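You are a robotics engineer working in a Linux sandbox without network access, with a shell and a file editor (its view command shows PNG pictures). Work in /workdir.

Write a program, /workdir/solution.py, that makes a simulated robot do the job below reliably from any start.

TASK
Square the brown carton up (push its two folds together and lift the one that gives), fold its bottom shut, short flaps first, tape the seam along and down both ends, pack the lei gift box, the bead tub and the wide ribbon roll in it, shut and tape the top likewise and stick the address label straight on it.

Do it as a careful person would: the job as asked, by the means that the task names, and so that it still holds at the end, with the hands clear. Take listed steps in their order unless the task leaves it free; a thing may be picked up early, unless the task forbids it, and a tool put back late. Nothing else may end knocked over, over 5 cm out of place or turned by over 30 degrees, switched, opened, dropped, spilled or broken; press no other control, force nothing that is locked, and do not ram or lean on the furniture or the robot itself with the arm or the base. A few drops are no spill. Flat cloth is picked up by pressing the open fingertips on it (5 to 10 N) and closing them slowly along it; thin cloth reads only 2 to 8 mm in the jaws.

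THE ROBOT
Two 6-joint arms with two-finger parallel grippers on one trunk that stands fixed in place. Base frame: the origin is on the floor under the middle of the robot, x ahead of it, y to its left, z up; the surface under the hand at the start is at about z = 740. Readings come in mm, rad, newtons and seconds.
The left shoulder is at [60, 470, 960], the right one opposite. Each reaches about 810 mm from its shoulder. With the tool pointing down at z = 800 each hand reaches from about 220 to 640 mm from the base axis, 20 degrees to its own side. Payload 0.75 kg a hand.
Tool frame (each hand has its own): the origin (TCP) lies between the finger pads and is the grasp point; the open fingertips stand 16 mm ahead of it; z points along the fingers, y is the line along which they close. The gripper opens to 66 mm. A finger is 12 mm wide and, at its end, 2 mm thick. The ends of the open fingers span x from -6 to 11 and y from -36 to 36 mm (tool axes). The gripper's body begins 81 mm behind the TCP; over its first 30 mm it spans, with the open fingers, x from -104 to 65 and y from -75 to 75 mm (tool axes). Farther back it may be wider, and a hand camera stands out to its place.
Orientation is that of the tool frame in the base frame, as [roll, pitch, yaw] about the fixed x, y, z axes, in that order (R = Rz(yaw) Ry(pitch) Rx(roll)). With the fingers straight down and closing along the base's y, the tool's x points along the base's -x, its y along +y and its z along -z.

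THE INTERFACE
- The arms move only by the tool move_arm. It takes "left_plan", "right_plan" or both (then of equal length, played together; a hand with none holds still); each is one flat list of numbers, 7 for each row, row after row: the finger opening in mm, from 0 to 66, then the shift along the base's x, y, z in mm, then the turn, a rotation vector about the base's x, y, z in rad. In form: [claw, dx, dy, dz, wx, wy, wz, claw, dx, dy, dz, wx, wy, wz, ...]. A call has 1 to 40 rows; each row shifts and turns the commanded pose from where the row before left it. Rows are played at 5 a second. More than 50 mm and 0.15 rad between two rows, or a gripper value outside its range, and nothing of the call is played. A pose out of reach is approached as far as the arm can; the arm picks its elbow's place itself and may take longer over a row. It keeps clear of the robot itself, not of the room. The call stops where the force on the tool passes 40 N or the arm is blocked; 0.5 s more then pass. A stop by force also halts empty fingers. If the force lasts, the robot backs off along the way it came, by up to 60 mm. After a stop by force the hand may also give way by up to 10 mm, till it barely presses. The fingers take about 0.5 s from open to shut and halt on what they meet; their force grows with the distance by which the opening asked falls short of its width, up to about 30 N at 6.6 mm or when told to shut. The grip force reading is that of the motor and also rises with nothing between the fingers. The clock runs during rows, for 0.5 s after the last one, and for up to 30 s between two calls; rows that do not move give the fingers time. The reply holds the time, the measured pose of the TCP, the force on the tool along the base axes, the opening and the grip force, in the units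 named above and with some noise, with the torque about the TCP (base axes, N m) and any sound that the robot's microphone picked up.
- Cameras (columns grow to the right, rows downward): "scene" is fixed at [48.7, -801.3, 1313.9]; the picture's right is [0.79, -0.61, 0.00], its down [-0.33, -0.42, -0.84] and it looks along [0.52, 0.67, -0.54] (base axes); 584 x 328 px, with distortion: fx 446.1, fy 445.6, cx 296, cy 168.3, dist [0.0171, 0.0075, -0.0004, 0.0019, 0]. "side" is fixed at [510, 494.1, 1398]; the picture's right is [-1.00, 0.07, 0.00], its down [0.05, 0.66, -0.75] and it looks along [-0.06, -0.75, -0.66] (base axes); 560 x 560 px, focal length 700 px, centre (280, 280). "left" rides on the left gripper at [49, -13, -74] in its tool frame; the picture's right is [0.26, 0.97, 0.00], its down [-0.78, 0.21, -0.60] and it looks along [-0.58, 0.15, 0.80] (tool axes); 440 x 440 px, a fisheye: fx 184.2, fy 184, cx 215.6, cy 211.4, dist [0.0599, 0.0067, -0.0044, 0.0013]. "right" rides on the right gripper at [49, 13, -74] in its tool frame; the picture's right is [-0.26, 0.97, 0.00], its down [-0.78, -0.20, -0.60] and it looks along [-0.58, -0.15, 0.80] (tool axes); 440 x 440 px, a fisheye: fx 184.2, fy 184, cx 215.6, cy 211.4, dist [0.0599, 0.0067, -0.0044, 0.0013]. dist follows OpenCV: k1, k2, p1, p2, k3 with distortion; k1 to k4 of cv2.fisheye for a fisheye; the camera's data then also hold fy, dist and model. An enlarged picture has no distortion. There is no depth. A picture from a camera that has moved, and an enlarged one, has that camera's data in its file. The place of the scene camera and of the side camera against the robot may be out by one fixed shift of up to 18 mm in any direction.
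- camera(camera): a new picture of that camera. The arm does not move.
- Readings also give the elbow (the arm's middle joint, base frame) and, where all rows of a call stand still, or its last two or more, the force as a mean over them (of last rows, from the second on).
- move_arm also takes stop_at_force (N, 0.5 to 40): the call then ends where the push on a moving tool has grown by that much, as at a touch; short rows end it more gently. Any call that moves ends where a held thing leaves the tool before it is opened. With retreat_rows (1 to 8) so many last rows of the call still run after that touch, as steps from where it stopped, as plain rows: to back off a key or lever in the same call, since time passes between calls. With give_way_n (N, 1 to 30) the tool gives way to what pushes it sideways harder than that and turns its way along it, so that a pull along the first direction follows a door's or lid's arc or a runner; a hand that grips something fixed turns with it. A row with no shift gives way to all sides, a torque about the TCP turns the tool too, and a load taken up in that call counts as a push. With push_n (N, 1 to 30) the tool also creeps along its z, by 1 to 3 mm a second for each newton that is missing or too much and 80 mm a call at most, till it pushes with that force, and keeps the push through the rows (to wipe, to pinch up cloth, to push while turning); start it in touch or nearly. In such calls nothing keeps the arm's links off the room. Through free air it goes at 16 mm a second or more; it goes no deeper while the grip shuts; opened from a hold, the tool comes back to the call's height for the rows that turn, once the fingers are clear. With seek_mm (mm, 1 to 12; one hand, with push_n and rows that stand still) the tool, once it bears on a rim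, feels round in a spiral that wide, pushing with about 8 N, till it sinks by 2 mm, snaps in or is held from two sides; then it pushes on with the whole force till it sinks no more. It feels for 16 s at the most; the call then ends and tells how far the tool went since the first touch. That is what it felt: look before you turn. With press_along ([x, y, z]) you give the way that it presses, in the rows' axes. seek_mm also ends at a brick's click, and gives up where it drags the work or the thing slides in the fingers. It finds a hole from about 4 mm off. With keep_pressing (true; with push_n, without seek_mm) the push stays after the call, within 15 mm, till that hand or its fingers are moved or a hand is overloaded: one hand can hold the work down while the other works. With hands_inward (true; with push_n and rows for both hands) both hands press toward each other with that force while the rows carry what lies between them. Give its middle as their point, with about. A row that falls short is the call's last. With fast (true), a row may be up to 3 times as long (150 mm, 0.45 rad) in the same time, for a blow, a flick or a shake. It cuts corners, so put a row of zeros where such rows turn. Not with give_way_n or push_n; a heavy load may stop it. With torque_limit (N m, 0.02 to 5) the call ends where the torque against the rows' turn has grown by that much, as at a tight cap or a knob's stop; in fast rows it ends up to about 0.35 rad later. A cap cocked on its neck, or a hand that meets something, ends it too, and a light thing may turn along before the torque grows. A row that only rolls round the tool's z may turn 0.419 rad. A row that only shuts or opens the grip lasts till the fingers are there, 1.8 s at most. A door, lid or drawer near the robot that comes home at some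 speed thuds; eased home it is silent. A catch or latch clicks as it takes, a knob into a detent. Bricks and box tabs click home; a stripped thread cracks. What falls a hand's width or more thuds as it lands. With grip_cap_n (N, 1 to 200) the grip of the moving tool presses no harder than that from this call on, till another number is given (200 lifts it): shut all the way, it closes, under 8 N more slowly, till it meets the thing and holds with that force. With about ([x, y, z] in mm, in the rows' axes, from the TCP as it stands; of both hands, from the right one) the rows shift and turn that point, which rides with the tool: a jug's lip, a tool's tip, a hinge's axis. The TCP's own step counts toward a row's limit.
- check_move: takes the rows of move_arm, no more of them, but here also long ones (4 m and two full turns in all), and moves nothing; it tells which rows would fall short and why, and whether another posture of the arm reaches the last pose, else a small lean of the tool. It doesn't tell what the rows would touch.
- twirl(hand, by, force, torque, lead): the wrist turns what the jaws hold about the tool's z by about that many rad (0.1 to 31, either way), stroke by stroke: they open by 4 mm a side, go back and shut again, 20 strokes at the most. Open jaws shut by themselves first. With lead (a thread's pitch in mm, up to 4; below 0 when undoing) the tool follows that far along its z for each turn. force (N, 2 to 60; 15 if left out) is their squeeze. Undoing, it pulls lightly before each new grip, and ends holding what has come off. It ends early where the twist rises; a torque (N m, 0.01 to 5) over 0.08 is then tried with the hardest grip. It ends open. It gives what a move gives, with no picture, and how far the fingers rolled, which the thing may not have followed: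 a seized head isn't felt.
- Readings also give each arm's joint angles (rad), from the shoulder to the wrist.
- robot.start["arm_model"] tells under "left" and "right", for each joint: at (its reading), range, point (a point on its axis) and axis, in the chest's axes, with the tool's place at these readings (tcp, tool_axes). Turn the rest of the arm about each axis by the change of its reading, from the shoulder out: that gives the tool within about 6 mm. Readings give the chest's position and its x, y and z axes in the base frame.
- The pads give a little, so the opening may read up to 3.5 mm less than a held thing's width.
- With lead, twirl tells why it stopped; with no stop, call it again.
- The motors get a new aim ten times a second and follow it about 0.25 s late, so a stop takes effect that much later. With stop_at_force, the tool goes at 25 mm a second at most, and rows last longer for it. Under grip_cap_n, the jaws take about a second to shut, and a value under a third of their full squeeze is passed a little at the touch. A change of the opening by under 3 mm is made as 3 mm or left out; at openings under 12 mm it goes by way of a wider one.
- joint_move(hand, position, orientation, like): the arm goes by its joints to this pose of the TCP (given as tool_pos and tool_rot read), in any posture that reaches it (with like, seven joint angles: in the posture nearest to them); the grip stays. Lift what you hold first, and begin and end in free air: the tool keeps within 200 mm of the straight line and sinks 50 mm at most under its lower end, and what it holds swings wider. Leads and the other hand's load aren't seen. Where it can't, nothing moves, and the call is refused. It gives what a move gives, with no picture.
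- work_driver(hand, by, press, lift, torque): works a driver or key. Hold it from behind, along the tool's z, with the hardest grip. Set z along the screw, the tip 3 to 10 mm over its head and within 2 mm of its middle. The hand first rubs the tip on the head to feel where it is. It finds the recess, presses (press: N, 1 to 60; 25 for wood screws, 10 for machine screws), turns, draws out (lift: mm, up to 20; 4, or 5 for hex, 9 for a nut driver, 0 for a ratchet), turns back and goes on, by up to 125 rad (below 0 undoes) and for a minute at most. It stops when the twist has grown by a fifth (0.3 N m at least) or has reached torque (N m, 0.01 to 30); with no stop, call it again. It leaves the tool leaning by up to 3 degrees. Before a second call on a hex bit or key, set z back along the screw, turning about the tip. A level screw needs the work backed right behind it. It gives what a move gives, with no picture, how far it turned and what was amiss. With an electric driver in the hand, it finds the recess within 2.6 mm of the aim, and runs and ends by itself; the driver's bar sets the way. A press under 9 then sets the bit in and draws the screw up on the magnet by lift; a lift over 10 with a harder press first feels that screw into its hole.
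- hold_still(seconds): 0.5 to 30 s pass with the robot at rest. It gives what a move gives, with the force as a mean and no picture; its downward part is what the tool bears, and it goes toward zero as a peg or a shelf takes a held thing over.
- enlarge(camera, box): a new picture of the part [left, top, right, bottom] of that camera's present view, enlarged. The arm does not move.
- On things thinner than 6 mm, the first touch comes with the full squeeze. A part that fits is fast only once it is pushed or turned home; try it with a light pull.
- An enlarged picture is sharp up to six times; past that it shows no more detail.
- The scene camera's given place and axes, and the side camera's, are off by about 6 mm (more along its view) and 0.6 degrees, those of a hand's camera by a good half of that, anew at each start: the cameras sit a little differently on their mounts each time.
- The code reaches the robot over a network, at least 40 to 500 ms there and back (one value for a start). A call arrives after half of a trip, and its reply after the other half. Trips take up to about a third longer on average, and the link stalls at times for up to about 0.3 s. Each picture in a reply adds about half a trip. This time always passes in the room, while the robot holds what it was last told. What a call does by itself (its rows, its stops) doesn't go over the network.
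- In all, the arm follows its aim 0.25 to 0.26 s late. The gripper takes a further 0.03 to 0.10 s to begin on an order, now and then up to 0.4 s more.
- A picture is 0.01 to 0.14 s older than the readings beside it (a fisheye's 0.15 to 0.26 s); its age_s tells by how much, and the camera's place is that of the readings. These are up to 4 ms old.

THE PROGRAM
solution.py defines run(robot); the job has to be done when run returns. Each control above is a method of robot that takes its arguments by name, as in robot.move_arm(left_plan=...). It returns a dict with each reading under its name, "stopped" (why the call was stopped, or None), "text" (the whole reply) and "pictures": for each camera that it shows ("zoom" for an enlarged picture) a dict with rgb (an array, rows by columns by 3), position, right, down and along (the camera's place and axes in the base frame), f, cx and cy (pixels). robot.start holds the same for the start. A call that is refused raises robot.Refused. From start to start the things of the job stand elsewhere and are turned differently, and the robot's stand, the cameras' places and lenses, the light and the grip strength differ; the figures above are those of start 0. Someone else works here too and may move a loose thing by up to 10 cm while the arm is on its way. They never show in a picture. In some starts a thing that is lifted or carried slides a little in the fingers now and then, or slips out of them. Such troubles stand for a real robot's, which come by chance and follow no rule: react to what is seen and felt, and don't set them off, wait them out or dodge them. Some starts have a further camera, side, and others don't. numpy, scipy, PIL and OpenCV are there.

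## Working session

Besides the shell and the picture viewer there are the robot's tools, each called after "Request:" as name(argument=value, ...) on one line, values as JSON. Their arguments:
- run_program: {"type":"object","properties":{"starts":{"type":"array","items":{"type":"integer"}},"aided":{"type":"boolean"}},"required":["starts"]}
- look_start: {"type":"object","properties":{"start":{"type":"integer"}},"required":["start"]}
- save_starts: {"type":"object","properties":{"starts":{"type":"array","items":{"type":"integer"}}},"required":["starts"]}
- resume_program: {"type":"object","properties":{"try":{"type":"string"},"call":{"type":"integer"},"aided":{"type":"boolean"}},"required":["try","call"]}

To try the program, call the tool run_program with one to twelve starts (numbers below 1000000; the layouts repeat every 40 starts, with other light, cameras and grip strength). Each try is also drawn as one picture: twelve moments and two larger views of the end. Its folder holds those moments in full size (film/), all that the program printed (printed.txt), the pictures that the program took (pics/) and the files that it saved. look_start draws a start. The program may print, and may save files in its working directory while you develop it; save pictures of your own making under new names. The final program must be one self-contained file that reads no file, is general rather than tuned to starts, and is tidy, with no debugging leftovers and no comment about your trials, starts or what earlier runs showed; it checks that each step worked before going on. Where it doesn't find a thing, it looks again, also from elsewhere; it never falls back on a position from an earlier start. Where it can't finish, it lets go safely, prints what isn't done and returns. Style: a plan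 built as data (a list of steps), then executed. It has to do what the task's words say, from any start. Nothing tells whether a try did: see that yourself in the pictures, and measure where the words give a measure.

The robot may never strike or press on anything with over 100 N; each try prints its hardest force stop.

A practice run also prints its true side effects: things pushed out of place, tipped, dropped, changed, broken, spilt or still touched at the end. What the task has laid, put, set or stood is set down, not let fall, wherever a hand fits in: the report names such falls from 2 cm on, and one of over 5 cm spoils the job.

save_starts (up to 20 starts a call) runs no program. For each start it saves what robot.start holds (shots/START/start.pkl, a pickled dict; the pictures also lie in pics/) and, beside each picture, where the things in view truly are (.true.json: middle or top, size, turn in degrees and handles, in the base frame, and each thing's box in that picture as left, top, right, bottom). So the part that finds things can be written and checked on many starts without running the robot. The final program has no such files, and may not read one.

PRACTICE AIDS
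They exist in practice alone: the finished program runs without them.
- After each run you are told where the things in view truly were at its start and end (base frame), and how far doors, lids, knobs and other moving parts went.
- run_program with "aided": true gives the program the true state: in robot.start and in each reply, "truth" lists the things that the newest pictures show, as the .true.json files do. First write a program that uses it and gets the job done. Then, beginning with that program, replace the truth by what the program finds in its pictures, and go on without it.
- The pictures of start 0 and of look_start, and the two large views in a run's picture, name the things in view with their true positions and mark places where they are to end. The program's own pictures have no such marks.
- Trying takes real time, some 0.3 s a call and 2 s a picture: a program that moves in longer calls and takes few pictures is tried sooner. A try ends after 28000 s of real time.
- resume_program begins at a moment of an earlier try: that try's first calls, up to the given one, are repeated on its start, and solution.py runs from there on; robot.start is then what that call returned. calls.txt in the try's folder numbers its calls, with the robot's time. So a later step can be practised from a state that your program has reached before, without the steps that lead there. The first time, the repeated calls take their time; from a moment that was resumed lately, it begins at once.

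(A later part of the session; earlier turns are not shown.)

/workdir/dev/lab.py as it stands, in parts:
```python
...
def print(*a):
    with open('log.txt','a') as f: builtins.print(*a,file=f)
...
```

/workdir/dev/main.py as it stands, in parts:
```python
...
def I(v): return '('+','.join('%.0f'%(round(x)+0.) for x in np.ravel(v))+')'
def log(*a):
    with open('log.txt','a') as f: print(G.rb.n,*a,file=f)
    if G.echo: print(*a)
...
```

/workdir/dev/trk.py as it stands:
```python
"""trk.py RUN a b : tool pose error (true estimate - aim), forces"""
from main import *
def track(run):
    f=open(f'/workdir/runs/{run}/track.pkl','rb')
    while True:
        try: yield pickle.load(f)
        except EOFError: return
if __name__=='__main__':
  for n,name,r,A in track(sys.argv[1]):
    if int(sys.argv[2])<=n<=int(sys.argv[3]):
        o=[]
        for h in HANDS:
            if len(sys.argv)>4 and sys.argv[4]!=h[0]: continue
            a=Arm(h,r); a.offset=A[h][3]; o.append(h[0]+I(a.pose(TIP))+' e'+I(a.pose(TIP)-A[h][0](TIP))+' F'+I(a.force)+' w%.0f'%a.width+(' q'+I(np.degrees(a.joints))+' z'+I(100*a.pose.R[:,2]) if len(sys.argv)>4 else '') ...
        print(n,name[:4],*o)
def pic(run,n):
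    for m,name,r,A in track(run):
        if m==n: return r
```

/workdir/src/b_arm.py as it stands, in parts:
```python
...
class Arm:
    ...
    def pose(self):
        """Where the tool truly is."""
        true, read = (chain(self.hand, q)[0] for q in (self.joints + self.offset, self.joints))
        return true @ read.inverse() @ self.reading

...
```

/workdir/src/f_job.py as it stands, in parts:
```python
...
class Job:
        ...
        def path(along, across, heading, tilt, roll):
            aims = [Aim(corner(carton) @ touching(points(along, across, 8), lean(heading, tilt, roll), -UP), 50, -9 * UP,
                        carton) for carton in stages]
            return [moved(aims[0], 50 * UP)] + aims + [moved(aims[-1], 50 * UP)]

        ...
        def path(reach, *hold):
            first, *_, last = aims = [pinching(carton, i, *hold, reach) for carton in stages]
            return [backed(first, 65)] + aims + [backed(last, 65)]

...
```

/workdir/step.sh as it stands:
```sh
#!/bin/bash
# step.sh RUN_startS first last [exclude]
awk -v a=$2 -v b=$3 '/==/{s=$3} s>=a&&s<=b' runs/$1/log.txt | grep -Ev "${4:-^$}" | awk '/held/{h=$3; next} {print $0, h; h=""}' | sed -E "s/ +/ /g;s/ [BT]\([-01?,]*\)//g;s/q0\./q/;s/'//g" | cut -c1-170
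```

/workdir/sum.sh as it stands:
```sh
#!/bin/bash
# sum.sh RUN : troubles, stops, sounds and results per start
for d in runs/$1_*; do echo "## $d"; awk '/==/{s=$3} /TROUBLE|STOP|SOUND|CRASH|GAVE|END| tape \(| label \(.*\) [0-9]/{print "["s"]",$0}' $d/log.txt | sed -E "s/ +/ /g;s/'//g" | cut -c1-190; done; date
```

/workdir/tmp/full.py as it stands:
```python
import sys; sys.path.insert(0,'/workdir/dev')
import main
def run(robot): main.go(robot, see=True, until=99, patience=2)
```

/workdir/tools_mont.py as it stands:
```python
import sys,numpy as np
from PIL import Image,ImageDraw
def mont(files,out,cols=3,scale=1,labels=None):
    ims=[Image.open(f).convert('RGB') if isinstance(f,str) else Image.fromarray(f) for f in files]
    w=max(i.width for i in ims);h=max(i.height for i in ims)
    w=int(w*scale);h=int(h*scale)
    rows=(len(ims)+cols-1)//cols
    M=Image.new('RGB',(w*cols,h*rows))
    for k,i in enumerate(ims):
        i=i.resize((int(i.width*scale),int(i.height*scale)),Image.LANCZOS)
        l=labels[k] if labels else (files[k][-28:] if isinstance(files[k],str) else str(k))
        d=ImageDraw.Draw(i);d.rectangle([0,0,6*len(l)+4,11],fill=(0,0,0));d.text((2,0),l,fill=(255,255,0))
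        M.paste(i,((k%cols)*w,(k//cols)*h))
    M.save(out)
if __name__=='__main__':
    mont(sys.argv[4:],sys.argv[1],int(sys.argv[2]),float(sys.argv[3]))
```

Request:
run_program(starts=[6,27,33,11,13,0], aided=true)

```text
start 6: the program ran to its end; ended at 1951 s after 860 calls; force stops 0; side effects: none; picture: runs/117_start6/film.png
truly, at the start (base frame, mm): brown carton middle [473.0, -192.0, 742.0], turned -89.0 degrees; lei gift box middle [387.0, 115.0, 763.0], turned 5.0 degrees; brown carton inside top [428.0, -192.0, 818.0], turned -89.0 degrees; bead tub middle [348.0, 38.0, 767.0], turned 3.0 degrees; wide ribbon roll middle [430.0, 42.0, 764.0], turned -7.0 degrees; address label middle [549.0, 78.0, 815.0], turned -95.0 degrees; brown carton back bottom flap middle [386.0, -343.0, 751.0], turned to 0.0 degrees (shut 90.0, open 0.0); brown carton front bottom flap middle [384.0, -193.0, 742.0], turned to 0.0 degrees (shut 90.0, open 0.0); brown carton right bottom flap middle [390.0, -378.0, 744.0], turned to -0.0 degrees (shut 90.0, open 0.0); brown carton left bottom flap middle [388.0, -158.0, 748.0], turned to 0.0 degrees (shut 90.0, open 0.0); brown carton back wall middle [475.0, -342.0, 751.0], turned to 178.0 degrees (shut 90.0, open 0.0); brown carton right wall middle [475.0, -377.0, 744.0], turned to 2.0 degrees (shut 90.0, open 0.0); brown carton left wall middle [473.0, -157.0, 748.0], turned to 2.0 degrees (shut 90.0, open 0.0); order tray middle [389.0, 75.0, 746.0], turned 3.0 degrees; brown carton back top flap middle [564.0, -341.0, 751.0], turned to 0.0 degrees (shut 90.0, open 0.0); brown carton front top flap middle [562.0, -191.0, 742.0], turned to 0.0 degrees (shut 90.0, open 0.0)
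truly, at the end (base frame, mm): brown carton middle [454.0, -135.0, 792.0], turned -53.0 degrees; lei gift box middle [404.0, -181.0, 763.0], turned 38.0 degrees; brown carton inside top [393.0, -181.0, 748.0], turned -53.0 degrees; bead tub middle [375.0, -204.0, 804.0], turned -155.0 degrees; wide ribbon roll middle [426.0, -166.0, 801.0], turned -29.0 degrees; address label middle [490.0, 87.0, 802.0], turned -82.0 degrees; brown carton right top flap middle [438.0, -243.0, 838.0], turned to 92.0 degrees (shut 90.0, open 0.0); brown carton right wall middle [462.0, -273.0, 792.0], turned to 87.4 degrees (shut 90.0, open 0.0); brown carton back top flap middle [366.0, -209.0, 843.0], turned to 90.2 degrees (shut 90.0, open 0.0); brown carton back wall middle [336.0, -232.0, 792.0], turned to 92.6 degrees (shut 90.0, open 0.0); label feeder middle [575.0, 75.0, 777.0], turned -95.0 degrees; order tray middle [369.0, 66.0, 746.0], turned -1.0 degrees; red tape gun middle [458.0, -686.0, 769.0], turned -1.0 degrees; brown carton right bottom flap middle [438.0, -243.0, 746.0], turned to 90.1 degrees (shut 90.0, open 0.0); brown carton front top flap middle [424.0, -157.0, 843.0], turned to 90.4 degrees (shut 90.0, open 0.0); brown carton back bottom flap middle [366.0, -209.0, 742.0], turned to 90.0 degrees (shut 90.0, open 0.0)
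truly, parts that move: brown carton back bottom flap turns from 90 (shut) to 0 (open) degrees: 0 at the start, -7.5 to 90.5 on the way, 90 at the end; brown carton front bottom flap turns from 90 (shut) to 0 (open) degrees: 0 at the start, -2.8 to 90.4 on the way, 90 at the end; brown carton right bottom flap turns from 90 (shut) to 0 (open) degrees: -0 at the start, -3.1 to 156.3 on the way, 90.1 at the end; brown carton left bottom flap turns from 90 (shut) to 0 (open) degrees: 0 at the start, 0 to 153.5 on the way, 89.7 at the end; brown carton back wall turns from 90 (shut) to 0 (open) degrees: 178 at the start, 49.3 to 178 on the way, 92.6 at the end; brown carton right wall turns from 90 (shut) to 0 (open) degrees: 2 at the start, 2 to 130.7 on the way, 87.4 at the end; brown carton left wall turns from 90 (shut) to 0 (open) degrees: 2 at the start, 2 to 130.7 on the way, 87.4 at the end; brown carton back top flap turns from 90 (shut) to 0 (open) degrees: 0 at the start, -2.2 to 90.4 on the way, 90.2 at the end
stick the label on: it found no way there; nothing moved
stick the label on: the label is not to be seen

start 27: the program ran to its end; ended at 1822 s after 878 calls; force stops 0; side effects: none; picture: runs/117_start27/film.png
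truly, at the start (base frame, mm): brown carton middle [371.0, -58.0, 742.0], turned -95.0 degrees; lei gift box middle [323.0, 218.0, 763.0], turned 171.0 degrees; brown carton inside top [326.0, -54.0, 818.0], turned -95.0 degrees; bead tub middle [378.0, 284.0, 767.0], turned 169.0 degrees; wide ribbon roll middle [297.0, 299.0, 764.0], turned 159.0 degrees; address label middle [531.0, 171.0, 815.0], turned -62.0 degrees; order tray middle [330.0, 257.0, 746.0], turned 169.0 degrees; brown carton left bottom flap middle [289.0, -16.0, 748.0], turned to 0.0 degrees (shut 90.0, open 0.0); brown carton front bottom flap middle [282.0, -50.0, 742.0], turned to 0.0 degrees (shut 90.0, open 0.0); brown carton left wall middle [374.0, -23.0, 748.0], turned to 2.0 degrees (shut 90.0, open 0.0); label feeder middle [554.0, 183.0, 777.0], turned -62.0 degrees; brown carton back bottom flap middle [270.0, -200.0, 751.0], turned to 0.0 degrees (shut 90.0, open 0.0); brown carton back wall middle [359.0, -207.0, 751.0], turned to 178.0 degrees (shut 90.0, open 0.0); brown carton right bottom flap middle [271.0, -235.0, 744.0], turned to -0.0 degrees (shut 90.0, open 0.0); brown carton left top flap middle [458.0, -29.0, 748.0], turned to 0.0 degrees (shut 90.0, open 0.0); brown carton front top flap middle [459.0, -65.0, 742.0], turned to 0.0 degrees (shut 90.0, open 0.0)
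truly, at the end (base frame, mm): brown carton middle [421.0, -114.0, 792.0], turned -48.0 degrees; lei gift box middle [365.0, -170.0, 763.0], turned -138.0 degrees; brown carton inside top [364.0, -166.0, 748.0], turned -48.0 degrees; bead tub middle [345.0, -188.0, 804.0], turned -165.0 degrees; wide ribbon roll middle [387.0, -149.0, 802.0], turned 66.0 degrees; address label middle [388.0, -143.0, 845.0], turned -138.0 degrees; red tape gun middle [380.0, -406.0, 769.0], turned 2.0 degrees; order tray middle [330.0, 257.0, 746.0], turned 169.0 degrees; brown carton right top flap middle [413.0, -223.0, 839.0], turned to 90.7 degrees (shut 90.0, open 0.0); brown carton right wall middle [439.0, -250.0, 792.0], turned to 88.4 degrees (shut 90.0, open 0.0); brown carton back top flap middle [337.0, -194.0, 843.0], turned to 90.3 degrees (shut 90.0, open 0.0); brown carton back wall middle [309.0, -220.0, 792.0], turned to 91.6 degrees (shut 90.0, open 0.0); label feeder middle [554.0, 183.0, 777.0], turned -62.0 degrees; brown carton right bottom flap middle [413.0, -223.0, 745.0], turned to 89.7 degrees (shut 90.0, open 0.0); brown carton front top flap middle [392.0, -140.0, 843.0], turned to 90.4 degrees (shut 90.0, open 0.0); brown carton back bottom flap middle [337.0, -194.0, 742.0], turned to 90.0 degrees (shut 90.0, open 0.0)
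truly, parts that move: brown carton left bottom flap turns from 90 (shut) to 0 (open) degrees: 0 at the start, 0 to 153.1 on the way, 89.7 at the end; brown carton front bottom flap turns from 90 (shut) to 0 (open) degrees: 0 at the start, -5.4 to 90.4 on the way, 90 at the end; brown carton left wall turns from 90 (shut) to 0 (open) degrees: 2 at the start, 2 to 129.3 on the way, 88.4 at the end; brown carton back bottom flap turns from 90 (shut) to 0 (open) degrees: 0 at the start, -11 to 90.4 on the way, 90 at the end; brown carton back wall turns from 90 (shut) to 0 (open) degrees: 178 at the start, 50.7 to 178 on the way, 91.6 at the end; brown carton right bottom flap turns from 90 (shut) to 0 (open) degrees: -0 at the start, -0 to 155.3 on the way, 89.7 at the end; brown carton left top flap turns from 90 (shut) to 0 (open) degrees: 0 at the start, 0 to 155.5 on the way, 91.8 at the end; brown carton front top flap turns from 90 (shut) to 0 (open) degrees: 0 at the start, -89.4 to 90.4 on the way, 90.4 at the end
fold the bottom's far long flap: a flap has not stayed folded

start 33: the program ran to its end; ended at 1918 s after 868 calls; force stops 0; side effects: order carton front top is still touched; order gun is still touched; picture: runs/117_start33/film.png
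truly, at the start (base frame, mm): brown carton middle [398.0, -125.0, 742.0], turned -65.0 degrees; lei gift box middle [408.0, 184.0, 763.0], turned -72.0 degrees; brown carton inside top [357.0, -144.0, 818.0], turned -65.0 degrees; bead tub middle [325.0, 204.0, 767.0], turned -74.0 degrees; wide ribbon roll middle [347.0, 125.0, 764.0], turned -84.0 degrees; address label middle [537.0, 118.0, 815.0], turned -89.0 degrees; order tray middle [370.0, 173.0, 746.0], turned -74.0 degrees; label feeder middle [563.0, 119.0, 777.0], turned -89.0 degrees; brown carton left top flap middle [461.0, -58.0, 748.0], turned to 0.0 degrees (shut 90.0, open 0.0); brown carton left bottom flap middle [306.0, -128.0, 748.0], turned to 0.0 degrees (shut 90.0, open 0.0); brown carton left wall middle [383.0, -93.0, 748.0], turned to 2.0 degrees (shut 90.0, open 0.0); brown carton front bottom flap middle [317.0, -162.0, 742.0], turned to 0.0 degrees (shut 90.0, open 0.0); brown carton front top flap middle [479.0, -88.0, 742.0], turned to 0.0 degrees (shut 90.0, open 0.0); brown carton back bottom flap middle [380.0, -298.0, 751.0], turned to 0.0 degrees (shut 90.0, open 0.0); brown carton back wall middle [461.0, -261.0, 751.0], turned to 178.0 degrees (shut 90.0, open 0.0); brown carton back top flap middle [541.0, -224.0, 751.0], turned to 0.0 degrees (shut 90.0, open 0.0)
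truly, at the end (base frame, mm): brown carton middle [456.0, -132.0, 792.0], turned -54.0 degrees; lei gift box middle [401.0, -179.0, 762.0], turned -144.0 degrees; brown carton inside top [394.0, -177.0, 748.0], turned -54.0 degrees; bead tub middle [377.0, -199.0, 804.0], turned 110.0 degrees; wide ribbon roll middle [423.0, -163.0, 801.0], turned 178.0 degrees; address label middle [537.0, 118.0, 815.0], turned -89.0 degrees; brown carton front top flap middle [425.0, -154.0, 843.0], turned to 90.4 degrees (shut 90.0, open 0.0); brown carton left top flap middle [354.0, -119.0, 837.0], turned to 92.8 degrees (shut 90.0, open 0.0); brown carton back top flap middle [367.0, -205.0, 843.0], turned to 90.3 degrees (shut 90.0, open 0.0); red tape gun middle [284.0, 20.0, 954.0], turned -70.0 degrees; brown carton left wall middle [330.0, -90.0, 792.0], turned to 87.4 degrees (shut 90.0, open 0.0); brown carton right top flap middle [438.0, -240.0, 837.0], turned to 92.5 degrees (shut 90.0, open 0.0); brown carton left bottom flap middle [354.0, -119.0, 745.0], turned to 89.7 degrees (shut 90.0, open 0.0); brown carton front bottom flap middle [425.0, -154.0, 742.0], turned to 90.0 degrees (shut 90.0, open 0.0); brown carton back wall middle [336.0, -228.0, 792.0], turned to 92.6 degrees (shut 90.0, open 0.0); brown carton back bottom flap middle [367.0, -205.0, 742.0], turned to 90.0 degrees (shut 90.0, open 0.0)
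truly, parts that move: brown carton left top flap turns from 90 (shut) to 0 (open) degrees: 0 at the start, 0 to 155.9 on the way, 92.8 at the end; brown carton left bottom flap turns from 90 (shut) to 0 (open) degrees: 0 at the start, -0.2 to 156.2 on the way, 89.7 at the end; brown carton left wall turns from 90 (shut) to 0 (open) degrees: 2 at the start, 2 to 129.6 on the way, 87.4 at the end; brown carton front bottom flap turns from 90 (shut) to 0 (open) degrees: 0 at the start, -5.5 to 90.4 on the way, 90 at the end; brown carton front top flap turns from 90 (shut) to 0 (open) degrees: 0 at the start, -94.5 to 90.4 on the way, 90.4 at the end; brown carton back bottom flap turns from 90 (shut) to 0 (open) degrees: 0 at the start, -11.2 to 90.4 on the way, 90 at the end; brown carton back wall turns from 90 (shut) to 0 (open) degrees: 178 at the start, 50.4 to 178 on the way, 92.6 at the end; brown carton back top flap turns from 90 (shut) to 0 (open) degrees: 0 at the start, -1.6 to 90.4 on the way, 90.3 at the end
fold the bottom's far long flap: a flap does not give
tape the top: a move ended early: left hand out of reach, approached as far as the arm can: row 6 (row 6: the arm would meet the other arm; short by 5.0 mm and 0.017 rad)right hand out of reach, approached as far as the arm can: row 6 (row 6: the arm would meet the other arm; short by 20.0 mm and 0.017 rad)

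start 11: the program ran to its end; ended at 1646 s after 764 calls; force stops 0; side effects: none; picture: runs/117_start11/film.png
truly, at the start (base frame, mm): brown carton middle [483.0, -246.0, 742.0], turned -105.0 degrees; lei gift box middle [314.0, 44.0, 763.0], turned 100.0 degrees; brown carton inside top [440.0, -235.0, 818.0], turned -105.0 degrees; bead tub middle [394.0, 12.0, 767.0], turned 98.0 degrees; wide ribbon roll middle [383.0, 94.0, 764.0], turned 88.0 degrees; address label middle [528.0, 13.0, 815.0], turned -60.0 degrees; brown carton back bottom flap middle [359.0, -368.0, 751.0], turned to 0.0 degrees (shut 90.0, open 0.0); brown carton front bottom flap middle [397.0, -223.0, 742.0], turned to 0.0 degrees (shut 90.0, open 0.0); brown carton left bottom flap middle [409.0, -190.0, 748.0], turned to 0.0 degrees (shut 90.0, open 0.0); brown carton back wall middle [445.0, -391.0, 751.0], turned to 178.0 degrees (shut 90.0, open 0.0); brown carton left wall middle [492.0, -212.0, 748.0], turned to 2.0 degrees (shut 90.0, open 0.0); brown carton back top flap middle [531.0, -413.0, 751.0], turned to 0.0 degrees (shut 90.0, open 0.0); order tray middle [354.0, 49.0, 746.0], turned 98.0 degrees; brown carton front top flap middle [569.0, -268.0, 742.0], turned to 0.0 degrees (shut 90.0, open 0.0); brown carton left top flap middle [574.0, -233.0, 748.0], turned to 0.0 degrees (shut 90.0, open 0.0); label feeder middle [550.0, 26.0, 777.0], turned -60.0 degrees
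truly, at the end (base frame, mm): brown carton middle [441.0, -133.0, 792.0], turned -54.0 degrees; lei gift box middle [382.0, -183.0, 763.0], turned 38.0 degrees; brown carton inside top [379.0, -179.0, 748.0], turned -54.0 degrees; bead tub middle [355.0, -204.0, 804.0], turned -45.0 degrees; wide ribbon roll middle [409.0, -162.0, 802.0], turned 65.0 degrees; address label middle [528.0, 13.0, 815.0], turned -60.0 degrees; brown carton left top flap middle [338.0, -121.0, 838.0], turned to 91.3 degrees (shut 90.0, open 0.0); brown carton front top flap middle [410.0, -156.0, 843.0], turned to 90.4 degrees (shut 90.0, open 0.0); brown carton left wall middle [314.0, -91.0, 792.0], turned to 87.5 degrees (shut 90.0, open 0.0); brown carton back top flap middle [352.0, -207.0, 843.0], turned to 90.3 degrees (shut 90.0, open 0.0); brown carton left bottom flap middle [338.0, -121.0, 745.0], turned to 89.7 degrees (shut 90.0, open 0.0); brown carton right top flap middle [423.0, -242.0, 838.0], turned to 91.3 degrees (shut 90.0, open 0.0); brown carton back wall middle [321.0, -229.0, 792.0], turned to 92.5 degrees (shut 90.0, open 0.0); order tray middle [354.0, 50.0, 746.0], turned 98.0 degrees; brown carton right wall middle [447.0, -271.0, 792.0], turned to 87.5 degrees (shut 90.0, open 0.0); brown carton front bottom flap middle [410.0, -156.0, 742.0], turned to 90.0 degrees (shut 90.0, open 0.0)
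truly, parts that move: brown carton back bottom flap turns from 90 (shut) to 0 (open) degrees: 0 at the start, -1.4 to 90.4 on the way, 90 at the end; brown carton front bottom flap turns from 90 (shut) to 0 (open) degrees: 0 at the start, -1.7 to 90.4 on the way, 90 at the end; brown carton left bottom flap turns from 90 (shut) to 0 (open) degrees: 0 at the start, -1.3 to 153 on the way, 89.7 at the end; brown carton back wall turns from 90 (shut) to 0 (open) degrees: 178 at the start, 49.5 to 178 on the way, 92.5 at the end; brown carton left wall turns from 90 (shut) to 0 (open) degrees: 2 at the start, 2 to 130.5 on the way, 87.5 at the end; brown carton back top flap turns from 90 (shut) to 0 (open) degrees: 0 at the start, -1.8 to 90.4 on the way, 90.3 at the end; brown carton front top flap turns from 90 (shut) to 0 (open) degrees: 0 at the start, -93.2 to 90.4 on the way, 90.4 at the end; brown carton left top flap turns from 90 (shut) to 0 (open) degrees: 0 at the start, 0 to 153.4 on the way, 91.3 at the end
stick the label on: there is no free place on the table
stick the label on: there is no free place on the table

start 13: the program ran to its end; ended at 517 s after 249 calls; force stops 0; side effects: order tray was pushed out of place; order carton front bottom is still touched; picture: runs/117_start13/film.png
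truly, at the start (base frame, mm): brown carton middle [448.0, -236.0, 742.0], turned -68.0 degrees; lei gift box middle [374.0, 113.0, 763.0], turned 94.0 degrees; brown carton inside top [407.0, -253.0, 818.0], turned -68.0 degrees; bead tub middle [450.0, 73.0, 767.0], turned 92.0 degrees; wide ribbon roll middle [447.0, 155.0, 764.0], turned 82.0 degrees; address label middle [562.0, -22.0, 815.0], turned -98.0 degrees; brown carton left bottom flap middle [356.0, -236.0, 748.0], turned to 0.0 degrees (shut 90.0, open 0.0); brown carton left wall middle [435.0, -203.0, 748.0], turned to 2.0 degrees (shut 90.0, open 0.0); brown carton front bottom flap middle [366.0, -270.0, 742.0], turned to 0.0 degrees (shut 90.0, open 0.0); order tray middle [413.0, 114.0, 746.0], turned 92.0 degrees; brown carton left top flap middle [513.0, -171.0, 748.0], turned to 0.0 degrees (shut 90.0, open 0.0); brown carton front top flap middle [530.0, -202.0, 742.0], turned to 0.0 degrees (shut 90.0, open 0.0); brown carton back bottom flap middle [423.0, -408.0, 751.0], turned to 0.0 degrees (shut 90.0, open 0.0); brown carton back wall middle [505.0, -375.0, 751.0], turned to 178.0 degrees (shut 90.0, open 0.0); brown carton back top flap middle [587.0, -341.0, 751.0], turned to 0.0 degrees (shut 90.0, open 0.0); label feeder middle [588.0, -25.0, 777.0], turned -98.0 degrees
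truly, at the end (base frame, mm): brown carton middle [427.0, -66.0, 885.0], turned -60.0 degrees; lei gift box middle [475.0, 147.0, 763.0], turned 121.0 degrees; brown carton inside top [469.0, -26.0, 952.0], turned -60.0 degrees; bead tub middle [553.0, 102.0, 767.0], turned 98.0 degrees; wide ribbon roll middle [522.0, 179.0, 764.0], turned 89.0 degrees; address label middle [563.0, -21.0, 815.0], turned -98.0 degrees; brown carton front bottom flap middle [392.0, -66.0, 966.0], turned to 0.2 degrees (shut 90.0, open 0.0); brown carton back bottom flap middle [515.0, 11.0, 1020.0], turned to -1.2 degrees (shut 90.0, open 0.0); brown carton left bottom flap middle [400.0, 68.0, 966.0], turned to -1.3 degrees (shut 90.0, open 0.0); brown carton right bottom flap middle [509.0, -122.0, 1012.0], turned to 1.4 degrees (shut 90.0, open 0.0); brown carton back wall middle [549.0, 11.0, 938.0], turned to 92.0 degrees (shut 90.0, open 0.0); brown carton left wall middle [434.0, 68.0, 889.0], turned to 88.0 degrees (shut 90.0, open 0.0); brown carton right wall middle [543.0, -123.0, 934.0], turned to 88.0 degrees (shut 90.0, open 0.0); brown carton front top flap middle [463.0, -65.0, 803.0], turned to 0.4 degrees (shut 90.0, open 0.0); brown carton left top flap middle [468.0, 69.0, 811.0], turned to -0.4 degrees (shut 90.0, open 0.0); brown carton right top flap middle [576.0, -122.0, 856.0], turned to -0.5 degrees (shut 90.0, open 0.0)
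truly, parts that move: brown carton left bottom flap turns from 90 (shut) to 0 (open) degrees: 0 at the start, -9.7 to 7.2 on the way, -1.3 at the end; brown carton left wall turns from 90 (shut) to 0 (open) degrees: 2 at the start, 2 to 134.5 on the way, 88 at the end; brown carton front bottom flap turns from 90 (shut) to 0 (open) degrees: 0 at the start, -4.3 to 3.1 on the way, 0.2 at the end; brown carton left top flap turns from 90 (shut) to 0 (open) degrees: 0 at the start, -0.6 to 3.8 on the way, -0.4 at the end; brown carton front top flap turns from 90 (shut) to 0 (open) degrees: 0 at the start, 0 to 1.2 on the way, 0.4 at the end; brown carton back bottom flap turns from 90 (shut) to 0 (open) degrees: 0 at the start, -4.4 to 2.3 on the way, -1.2 at the end; brown carton back wall turns from 90 (shut) to 0 (open) degrees: 178 at the start, 45.5 to 178 on the way, 92 at the end; brown carton back top flap turns from 90 (shut) to 0 (open) degrees: 0 at the start, -0.3 to 0.8 on the way, -0.1 at the end
square the carton up: the carton does not look as it should
square the carton up: the carton does not look as it should

start 0: the program ran to its end; ended at 1574 s after 684 calls; force stops 0; side effects: order carton left top is still touched; order carton right top is still touched; picture: runs/117_start0/film.png
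truly, at the start (base frame, mm): brown carton middle [479.0, -214.0, 742.0], turned -106.0 degrees; lei gift box middle [385.0, 120.0, 763.0], turned -3.0 degrees; brown carton inside top [436.0, -202.0, 818.0], turned -106.0 degrees; bead tub middle [337.0, 49.0, 767.0], turned -5.0 degrees; wide ribbon roll middle [419.0, 42.0, 764.0], turned -15.0 degrees; address label middle [539.0, 20.0, 815.0], turned -90.0 degrees; brown carton back top flap middle [523.0, -383.0, 751.0], turned to 0.0 degrees (shut 90.0, open 0.0); brown carton back wall middle [438.0, -358.0, 751.0], turned to 178.0 degrees (shut 90.0, open 0.0); brown carton right top flap middle [510.0, -415.0, 744.0], turned to -0.0 degrees (shut 90.0, open 0.0); brown carton right wall middle [428.0, -392.0, 744.0], turned to 2.0 degrees (shut 90.0, open 0.0); brown carton back bottom flap middle [352.0, -334.0, 751.0], turned to 0.0 degrees (shut 90.0, open 0.0); order tray middle [382.0, 80.0, 746.0], turned -5.0 degrees; brown carton right bottom flap middle [346.0, -369.0, 744.0], turned to -0.0 degrees (shut 90.0, open 0.0); brown carton front top flap middle [564.0, -239.0, 742.0], turned to 0.0 degrees (shut 90.0, open 0.0); brown carton left top flap middle [570.0, -204.0, 748.0], turned to 0.0 degrees (shut 90.0, open 0.0); brown carton left wall middle [489.0, -180.0, 748.0], turned to 2.0 degrees (shut 90.0, open 0.0)
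truly, at the end (base frame, mm): brown carton middle [456.0, -178.0, 792.0], turned -56.0 degrees; lei gift box middle [393.0, -219.0, 763.0], turned 34.0 degrees; brown carton inside top [393.0, -221.0, 748.0], turned -56.0 degrees; bead tub middle [368.0, -240.0, 805.0], turned -154.0 degrees; wide ribbon roll middle [421.0, -205.0, 802.0], turned -41.0 degrees; address label middle [539.0, 20.0, 815.0], turned -90.0 degrees; brown carton left top flap middle [331.0, -131.0, 877.0], turned to 2.3 degrees (shut 90.0, open 0.0); brown carton right top flap middle [455.0, -313.0, 877.0], turned to 2.4 degrees (shut 90.0, open 0.0); brown carton left wall middle [330.0, -129.0, 792.0], turned to 89.1 degrees (shut 90.0, open 0.0); brown carton right wall middle [456.0, -314.0, 792.0], turned to 89.1 degrees (shut 90.0, open 0.0); brown carton back top flap middle [334.0, -264.0, 881.0], turned to 6.5 degrees (shut 90.0, open 0.0); brown carton left bottom flap middle [352.0, -161.0, 746.0], turned to 90.0 degrees (shut 90.0, open 0.0); brown carton right bottom flap middle [434.0, -283.0, 746.0], turned to 90.0 degrees (shut 90.0, open 0.0); brown carton front top flap middle [481.0, -161.0, 867.0], turned to -51.8 degrees (shut 90.0, open 0.0); brown carton back wall middle [330.0, -266.0, 792.0], turned to 90.9 degrees (shut 90.0, open 0.0); brown carton front bottom flap middle [425.0, -199.0, 742.0], turned to 90.3 degrees (shut 90.0, open 0.0)
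truly, parts that move: brown carton back top flap turns from 90 (shut) to 0 (open) degrees: 0 at the start, 0 to 18.6 on the way, 6.5 at the end; brown carton back wall turns from 90 (shut) to 0 (open) degrees: 178 at the start, 49.9 to 178 on the way, 90.9 at the end; brown carton right top flap turns from 90 (shut) to 0 (open) degrees: -0 at the start, -0 to 2.4 on the way, 2.4 at the end; brown carton right wall turns from 90 (shut) to 0 (open) degrees: 2 at the start, 2 to 130.1 on the way, 89.1 at the end; brown carton back bottom flap turns from 90 (shut) to 0 (open) degrees: 0 at the start, -0.6 to 90.5 on the way, 90.3 at the end; brown carton right bottom flap turns from 90 (shut) to 0 (open) degrees: -0 at the start, -2.1 to 153.8 on the way, 90 at the end; brown carton front top flap turns from 90 (shut) to 0 (open) degrees: 0 at the start, -91.1 to 1.3 on the way, -51.8 at the end; brown carton left top flap turns from 90 (shut) to 0 (open) degrees: 0 at the start, -0.1 to 2.4 on the way, 2.3 at the end
tape the bottom: the roller is not on the carton
tape the bottom: the gun was not where it had been
```

```bash
cd /workdir; ./sum.sh 117
```

```text
## runs/117_start0
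[7] 349 TROUBLE the roller is not on the carton [tape:840, roll:808] 
[7] 370 TROUBLE the gun was not where it had been [tape:834, take_gun:744, grip_gun:698, confirm:263] 
[7] 484 tape (37,35,39,51,59,69,76,81,85,88,90,106,122,121,92,91,88,121,118,87)
[13] 683 STOP stopped in row 10 (right hand): the arm was blocked (hand on something outside); the commanded pose is now the
[13] 683 TROUBLE a move ended early: stopped in row 10 (right hand): the arm was blocked (hand on something outside); the commanded pose is now the measured one [fold_short_flaps:477, move:1
## runs/117_start11
[4] 237 STOP stopped in row 23 (right hand): the held thing left the tool; the commanded pose is now the measured one
[7] 410 tape (64,56,53,54,57,63,68,76,80,83,87,88,89,97,100,93,91,37,28,78)
[13] 582 STOP stopped in row 29 (right hand): the held thing left the tool; the commanded pose is now the measured one
[17] 744 tape (42,33,33,41,52,61,70,77,84,87,88,88,89,107,73,68,63,112,100,37)
[18] 745 TROUBLE there is no free place on the table [stick_label:878, spot:80, best_spot:230] 
[18] 754 TROUBLE there is no free place on the table [stick_label:878, spot:80, best_spot:230] 
[18] 763 TROUBLE there is no free place on the table [stick_label:878, spot:80, best_spot:230] 
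## runs/117_start13
[2] 216 TROUBLE the carton does not look as it should [square:381, find_carton:315] 
[2] 232 TROUBLE the carton does not look as it should [square:371, find_carton:315] 
[2] 248 TROUBLE the carton does not look as it should [square:371, find_carton:315] 
## runs/117_start27
[4] 235 STOP stopped in row 24 (right hand): the held thing left the tool; the commanded pose is now the measured one
[5] 273 TROUBLE a flap has not stayed folded [fold_far_flap:570, check_flaps:144] 
[7] 439 tape (39,38,43,52,61,69,75,80,83,86,88,90,90,104,80,75,73,81,47,54)
[13] 655 STOP stopped in row 28 (right hand): the held thing left the tool; the commanded pose is now the measured one
[17] 839 tape (41,40,49,58,68,75,79,83,84,87,89,109,122,134,58,57,53,116,99,57)
[18] 866 label (-3,2,-1) 0.8
[20] 878 END t1822 05:41
## runs/117_start33
[4] 242 STOP stopped in row 24 (right hand): the held thing left the tool; the commanded pose is now the measured one
[5] 282 TROUBLE a flap does not give [fold_far_flap:564, bend:495] 
[7] 473 tape (35,31,31,35,44,52,62,69,73,79,83,85,86,98,83,79,76,40,20,62)
[13] 700 STOP stopped in row 28 (left hand): the held thing left the tool; the commanded pose is now the measured one
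[17] 863 TROUBLE a move ended early: left hand out of reach, approached as far as the arm can: row 6 (row 6: the arm would meet the other arm; short by 5.0 mm and 0.017 rad)right hand out of
[17] 867 TROUBLE the right arm finds no free way [tape:833, ready:265, find_carton:312, look_at:111, travel:276, way:90, way:265] 
## runs/117_start6
[7] 411 tape (43,31,31,37,46,53,61,68,74,78,82,85,87,97,85,79,78,90,73,81)
[17] 790 tape (27,25,33,45,55,65,72,77,81,84,86,88,87,103,66,63,60,110,78,71)
[18] 803 TROUBLE it found no way there; nothing moved [stick_label:888, travel:290, swing:227, f:19, call:68, _answer:54] 
[18] 833 TROUBLE the label is not to be seen [stick_label:880, confirm:262, seek:272] 
[18] 859 TROUBLE the label is not to be seen [stick_label:880, confirm:262, seek:272] 
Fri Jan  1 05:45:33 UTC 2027
```

```bash
cd /workdir; ./step.sh 117_start13 2 2 | awk '$1>150 && $1<=207' | head -16; python3 dev/trk.py 117_start13 194 204 l; ls runs/117_start13/p0*.png
```

```text
151 plac (448,-270,-114) a2 (0,0,0,0) q98 a(2) 
151 spot bring (430,-280,-114,1) s5.9 4s 
157 appr (447,-271,-114) a2 (0,0,0,0) q99 err(5,1,0,0) a(2) 
164 plac (432,-280,-114) a2 (0,0,0,0) q98 err(6,2,0,0) a(2) 
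164 spot bring (432,-280,-114,0) s4.9 1s 
164 tight pin_plan left (95,1) 1 (32,9,1,21) 
170 appr (432,-279,-114) a2 (0,0,0,0) q99 err(6,3,0,0) a(2) 
176 pin 1.7 -0.6 5 2.6 3.2 
183 see err(5,2,-1,0) a(58) B(-2,?,-4,7) 
189 plac (440,-279,-116) a23 (0,0,0,0) q98 err(7,2,0,0) a(23) B(-1,-1,2,-1) 
189 tight inside_plan left (110,70,52,70) 1 (40,4,-1,2) 
195 appr (440,-278,-115) a23 (0,0,0,0) q98 err(7,2,0,1) a(23) B(-1,-1,2,-1) 
199 see err(15,12,-13,3) a(132) B(-3,7,0,-1) 
204 see err(48,-12,-157,1) a(89) B(-3,2,-1,-1) 
196 move l(365,-166,749) e(-2,1,-1) F(-1,5,2) w0 q(-71,63,59,69,20,-14) z(55,-57,-62)
197 move l(365,-166,745) e(-2,1,0) F(0,1,15) w0 q(-71,64,59,69,21,-14) z(55,-56,-62)
198 move l(361,-169,747) e(-6,-2,2) F(-1,0,18) w0 q(-72,64,58,69,21,-14) z(55,-57,-61)
200 hold l(361,-170,748) e(-6,-3,2) F(-1,1,16) w0 q(-72,64,58,69,21,-14) z(55,-57,-61)
201 move l(361,-169,745) e(-6,-2,0) F(0,-1,13) w0 q(-72,64,58,69,21,-14) z(55,-57,-62)
202 move l(341,-154,753) e(0,0,0) F(2,-4,-4) w12 q(-74,59,67,80,21,-27) z(55,-56,-61)
203 move l(331,-146,937) e(0,3,-6) F(0,-1,-4) w0 q(-74,39,68,45,32,11) z(55,-56,-62)
runs/117_start13/p0183.png
runs/117_start13/p0199.png
runs/117_start13/p0204.png
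runs/117_start13/p0217.png
runs/117_start13/p0233.png
runs/117_start13/p0249.png
```

```bash
cd /workdir; python3 tools_mont.py tmp/m.png 2 0.9 runs/117_start13/p0199.png runs/117_start13/p0204.png
```

```text
(no output)
```

View /workdir/tmp/m.png

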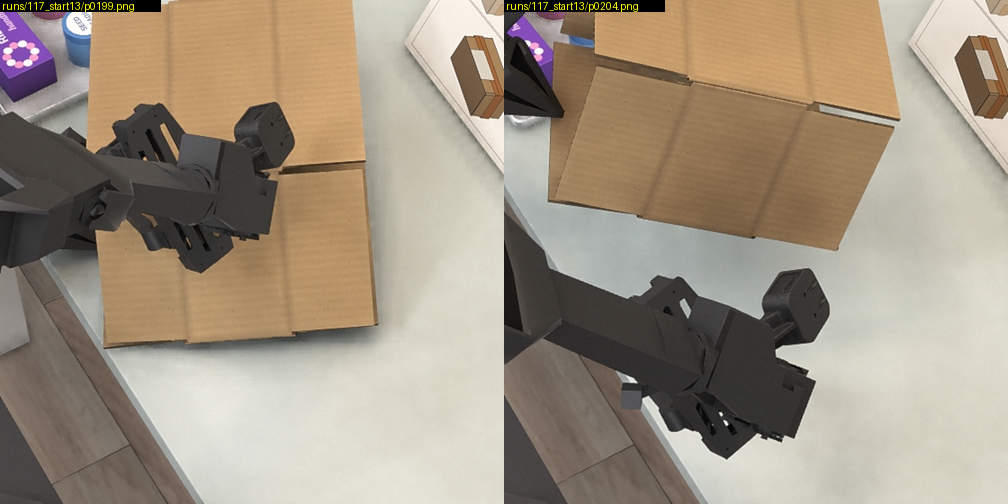

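```bash
cd /workdir; cat > tmp/hook.py <<'E'
import sys; sys.path.insert(0,'/workdir/dev')
from trk import *
import glob
for d in sorted(glob.glob('/workdir/runs/11[157]_*')):
    run=d.split('/')[-1]; prev=0
    pin=[l.split()[2] for l in open(d+'/log.txt') if ' pin ' in l][-1:]
    for n,name,r,A in track(run):
        if name=='hold_still' and r['time']-prev>11.9 and A['left'][1][2]<-5:
            a=Arm('left',r); a.offset=A['left'][3]
            print(run,n,pin,'push',I(A['left'][1][2]),'F',I(a.force[2]),'axes z',I(100*a.pose.R[2]),'low %.1f'%(a.pose(TIP)[2]-740-abs(a.pose.R[2])@(5,2,0)-float(pin[0])),I(np.degrees(a.joints))); break
        prev=r['time']
E
python3 tmp/hook.py
```

```text
111_start25 165 ['0.4'] push (-10) F (16) axes z (0,74,-67) low 3.4 (-69,56,74,70,31,-12)
111_start27 163 ['-0.5'] push (-10) F (17) axes z (0,74,-67) low 1.6 (-72,55,75,70,42,-14)
111_start33 163 ['1.7'] push (-10) F (17) axes z (-26,74,-61) low 2.8 (-72,54,79,79,32,-43)
111_start6 188 ['1.5'] push (-10) F (15) axes z (-26,74,-62) low 2.6 (-70,57,74,87,23,-34)
115_start0 161 ['0.1'] push (-10) F (15) axes z (-50,61,-62) low 3.1 (-73,67,51,61,32,-29)
115_start11 160 ['1.5'] push (-12) F (18) axes z (-68,39,-61) low 2.1 (-72,62,61,67,23,-58)
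115_start27 162 ['0.4'] push (-10) F (17) axes z (1,74,-67) low 1.8 (-72,52,81,73,42,-19)
115_start33 162 ['1.9'] push (-10) F (17) axes z (-26,75,-61) low 2.0 (-72,55,79,79,32,-42)
115_start6 190 ['2.1'] push (-10) F (15) axes z (-50,61,-62) low 2.5 (-70,58,71,83,25,-50)
117_start0 171 ['0.7'] push (-10) F (13) axes z (-50,60,-62) low 2.8 (-72,66,52,60,29,-27)
117_start11 161 ['1.7'] push (-14) F (22) axes z (-50,61,-62) low 1.6 (-72,63,59,65,29,-40)
117_start13 200 ['1.7'] push (-10) F (16) axes z (-27,74,-61) low 3.2 (-72,64,58,69,21,-14)
117_start27 160 ['0.1'] push (-10) F (19) axes z (1,74,-67) low 1.7 (-71,55,76,70,43,-15)
117_start33 170 ['2.0'] push (-10) F (20) axes z (-50,61,-61) low 3.1 (-70,54,78,80,30,-62)
117_start6 161 ['2.4'] push (-10) F (18) axes z (-50,61,-62) low 2.7 (-69,60,67,78,24,-44)
```

```bash
cd /workdir; ./step.sh 117_start11 18 18 | head -3 | cut -c1-200; ./step.sh 117_start27 5 5 "spot|appr" | cut -c1-110; ./step.sh 117_start33 5 5 "spot|appr|plac"| cut -c1-100 | tr '\n' ';'; echo; for s in 0 6 11; do ./step.sh 117_start$s 5 5 "spot|appr|plac|=="| cut -c4-100 | tr '\n' ';'; echo; done; for s in 6 11 27 33; do ./step.sh 117_start$s 15 15 "spot|appr|plac|=="| cut -c4-100 | tr '\n' ';'; echo; done
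```

```text
744 == 18 stick the label on t1608 05:39 
745 {label_plan:866le0: (14, (-110, (-5,90))), label_plan:866le3: (4, (-104, (-25,90))), label_plan:866le2: (4, (-103, (-15,90)))} 
745 TROUBLE there is no free place on the table [stick_label:878, spot:80, best_spot:230] 
242 == 5 fold the bottoms far long flap t537 05:16 
256 plac (367,-178,-52) a86 (-1,95,1,94) q97 err(9,1,0,1) a(87) B(-1,95,-1,95) 
264 bend 41.5 94.1 
265 bend 66.2 69.1 
266 bend 80.4 49.4 
268 see err(8,-3,0,2) a(87) B(-1,94,-1,94) 
273 plac (367,-175,-52) a87 (1,95,0,91) q96 err(8,0,0,2) a(87) B(-1,94,-1,94) 
273 plac (367,-175,-52) a87 (1,99,0,91) q96 err(8,0,0,2) a(87) B(-1,94,-1,94) 
273 TROUBLE a flap has not stayed folded [fold_far_flap:570, check_flaps:144] 
281 plac (367,-175,-52) a87 (1,96,0,91) q96 err(8,0,0,2) a(87) B(-1,94,-1,94) 
289 bend 11.7 53.7 
290 bend 12.3 44.7 
291 bend 21.8 43.9 
292 bend 30.1 42.4 
293 bend 41.7 41.7 
294 bend 55.4 41.1 
295 bend 75.0 40.1 
296 bend 78.3 39.9 
297 bend 87.8 39.6 
299 see err(7,0,0,1) a(89) B(-1,92,90,92) 
304 plac (361,-168,-52) a86 (-2,96,53,91) q97 err(8,2,0,0) a(88) B(-1,92,51,92) 
304 plac (359,-167,-51) a87 (1,97,53,92) q97 err(8,0,0,1) a(88) B(-1,92,51,92) 
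249 == 5 fold the bottoms far long flap t577 05:16 ;271 bend 8.3 49.9 ;272 bend 8.1 48.2 ;273 bend 8.8 46.6 ;274 bend 10.6 45.5 ;275 bend 8.7 36.7 ;276 bend 23.2 43.3 ;277 bend 17.4 37.0 ;278 bend 19.4 45.5 ;279 bend 19.0 33.7 ;280 bend 22.7 29.1 ;281 bend 23.9 28.8 ;282 bend 25.0 28.4 ;282 TROUBLE a flap does not give [fold_far_flap:564, bend:495] ;313 bend 36.1 61.0 ;314 bend 49.0 58.2 ;315 bend 67.6 54.3 ;316 bend 78.8 51.3 ;317 bend 79.0 51.1 ;318 bend 83.7 50.2 ;320 see err(-4,-4,0,0) a(90) B(1,93,89,92) T(2,?,0,0) ;
 bend 15.8 51.5 ; bend 31.3 49.3 ; bend 43.1 48.8 ; bend 50.2 48.0 ; bend 68.2 46.8 ; bend 90.1 44.4 ; see err(1,-4,0,0) a(88) B(-1,92,90,92) T(2,?,0,0) ;
 bend 14.3 51.4 ; bend 15.2 44.3 ; bend 20.3 44.6 ; bend 41.1 42.5 ; bend 56.0 41.8 ; bend 72.8 40.8 ; bend 84.0 39.7 ; see err(-4,-1,0,1) a(88) B(-1,94,90,92) T(2,?,0,0) ;
 bend 11.4 52.7 ; bend 10.8 48.5 ; bend 13.6 46.8 ; bend 19.3 38.9 ; bend 73.1 91.7 ; bend 96.5 52.4 ; see err(-36,-17,0,-1) a(88) B(0,92,87,92) T(2,?,0,0) ;
 bend 41.8 56.6 ; bend 78.3 52.8 ; bend 90.5 52.2 ; see err(-1,-6,0,0) a(88) B(90,90,90,90) T(-1,92,90,93) ;
 bend 43.1 62.8 ; bend 68.3 46.5 ; bend 89.7 45.4 ; see err(4,-8,0,-1) a(88) B(90,90,90,90) T(-1,91,89,91) ;
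 bend 38.0 49.7 ; bend 64.4 48.1 ; bend 90.6 46.0 ; see err(14,-10,0,-1) a(89) B(90,90,90,90) T(-1,90,90,92) ;
 bend 38.7 55.3 ; bend 70.0 50.6 ; bend 89.0 48.9 ; see err(-2,-5,0,0) a(88) B(90,90,90,90) T(-1,93,90,92) ;
```

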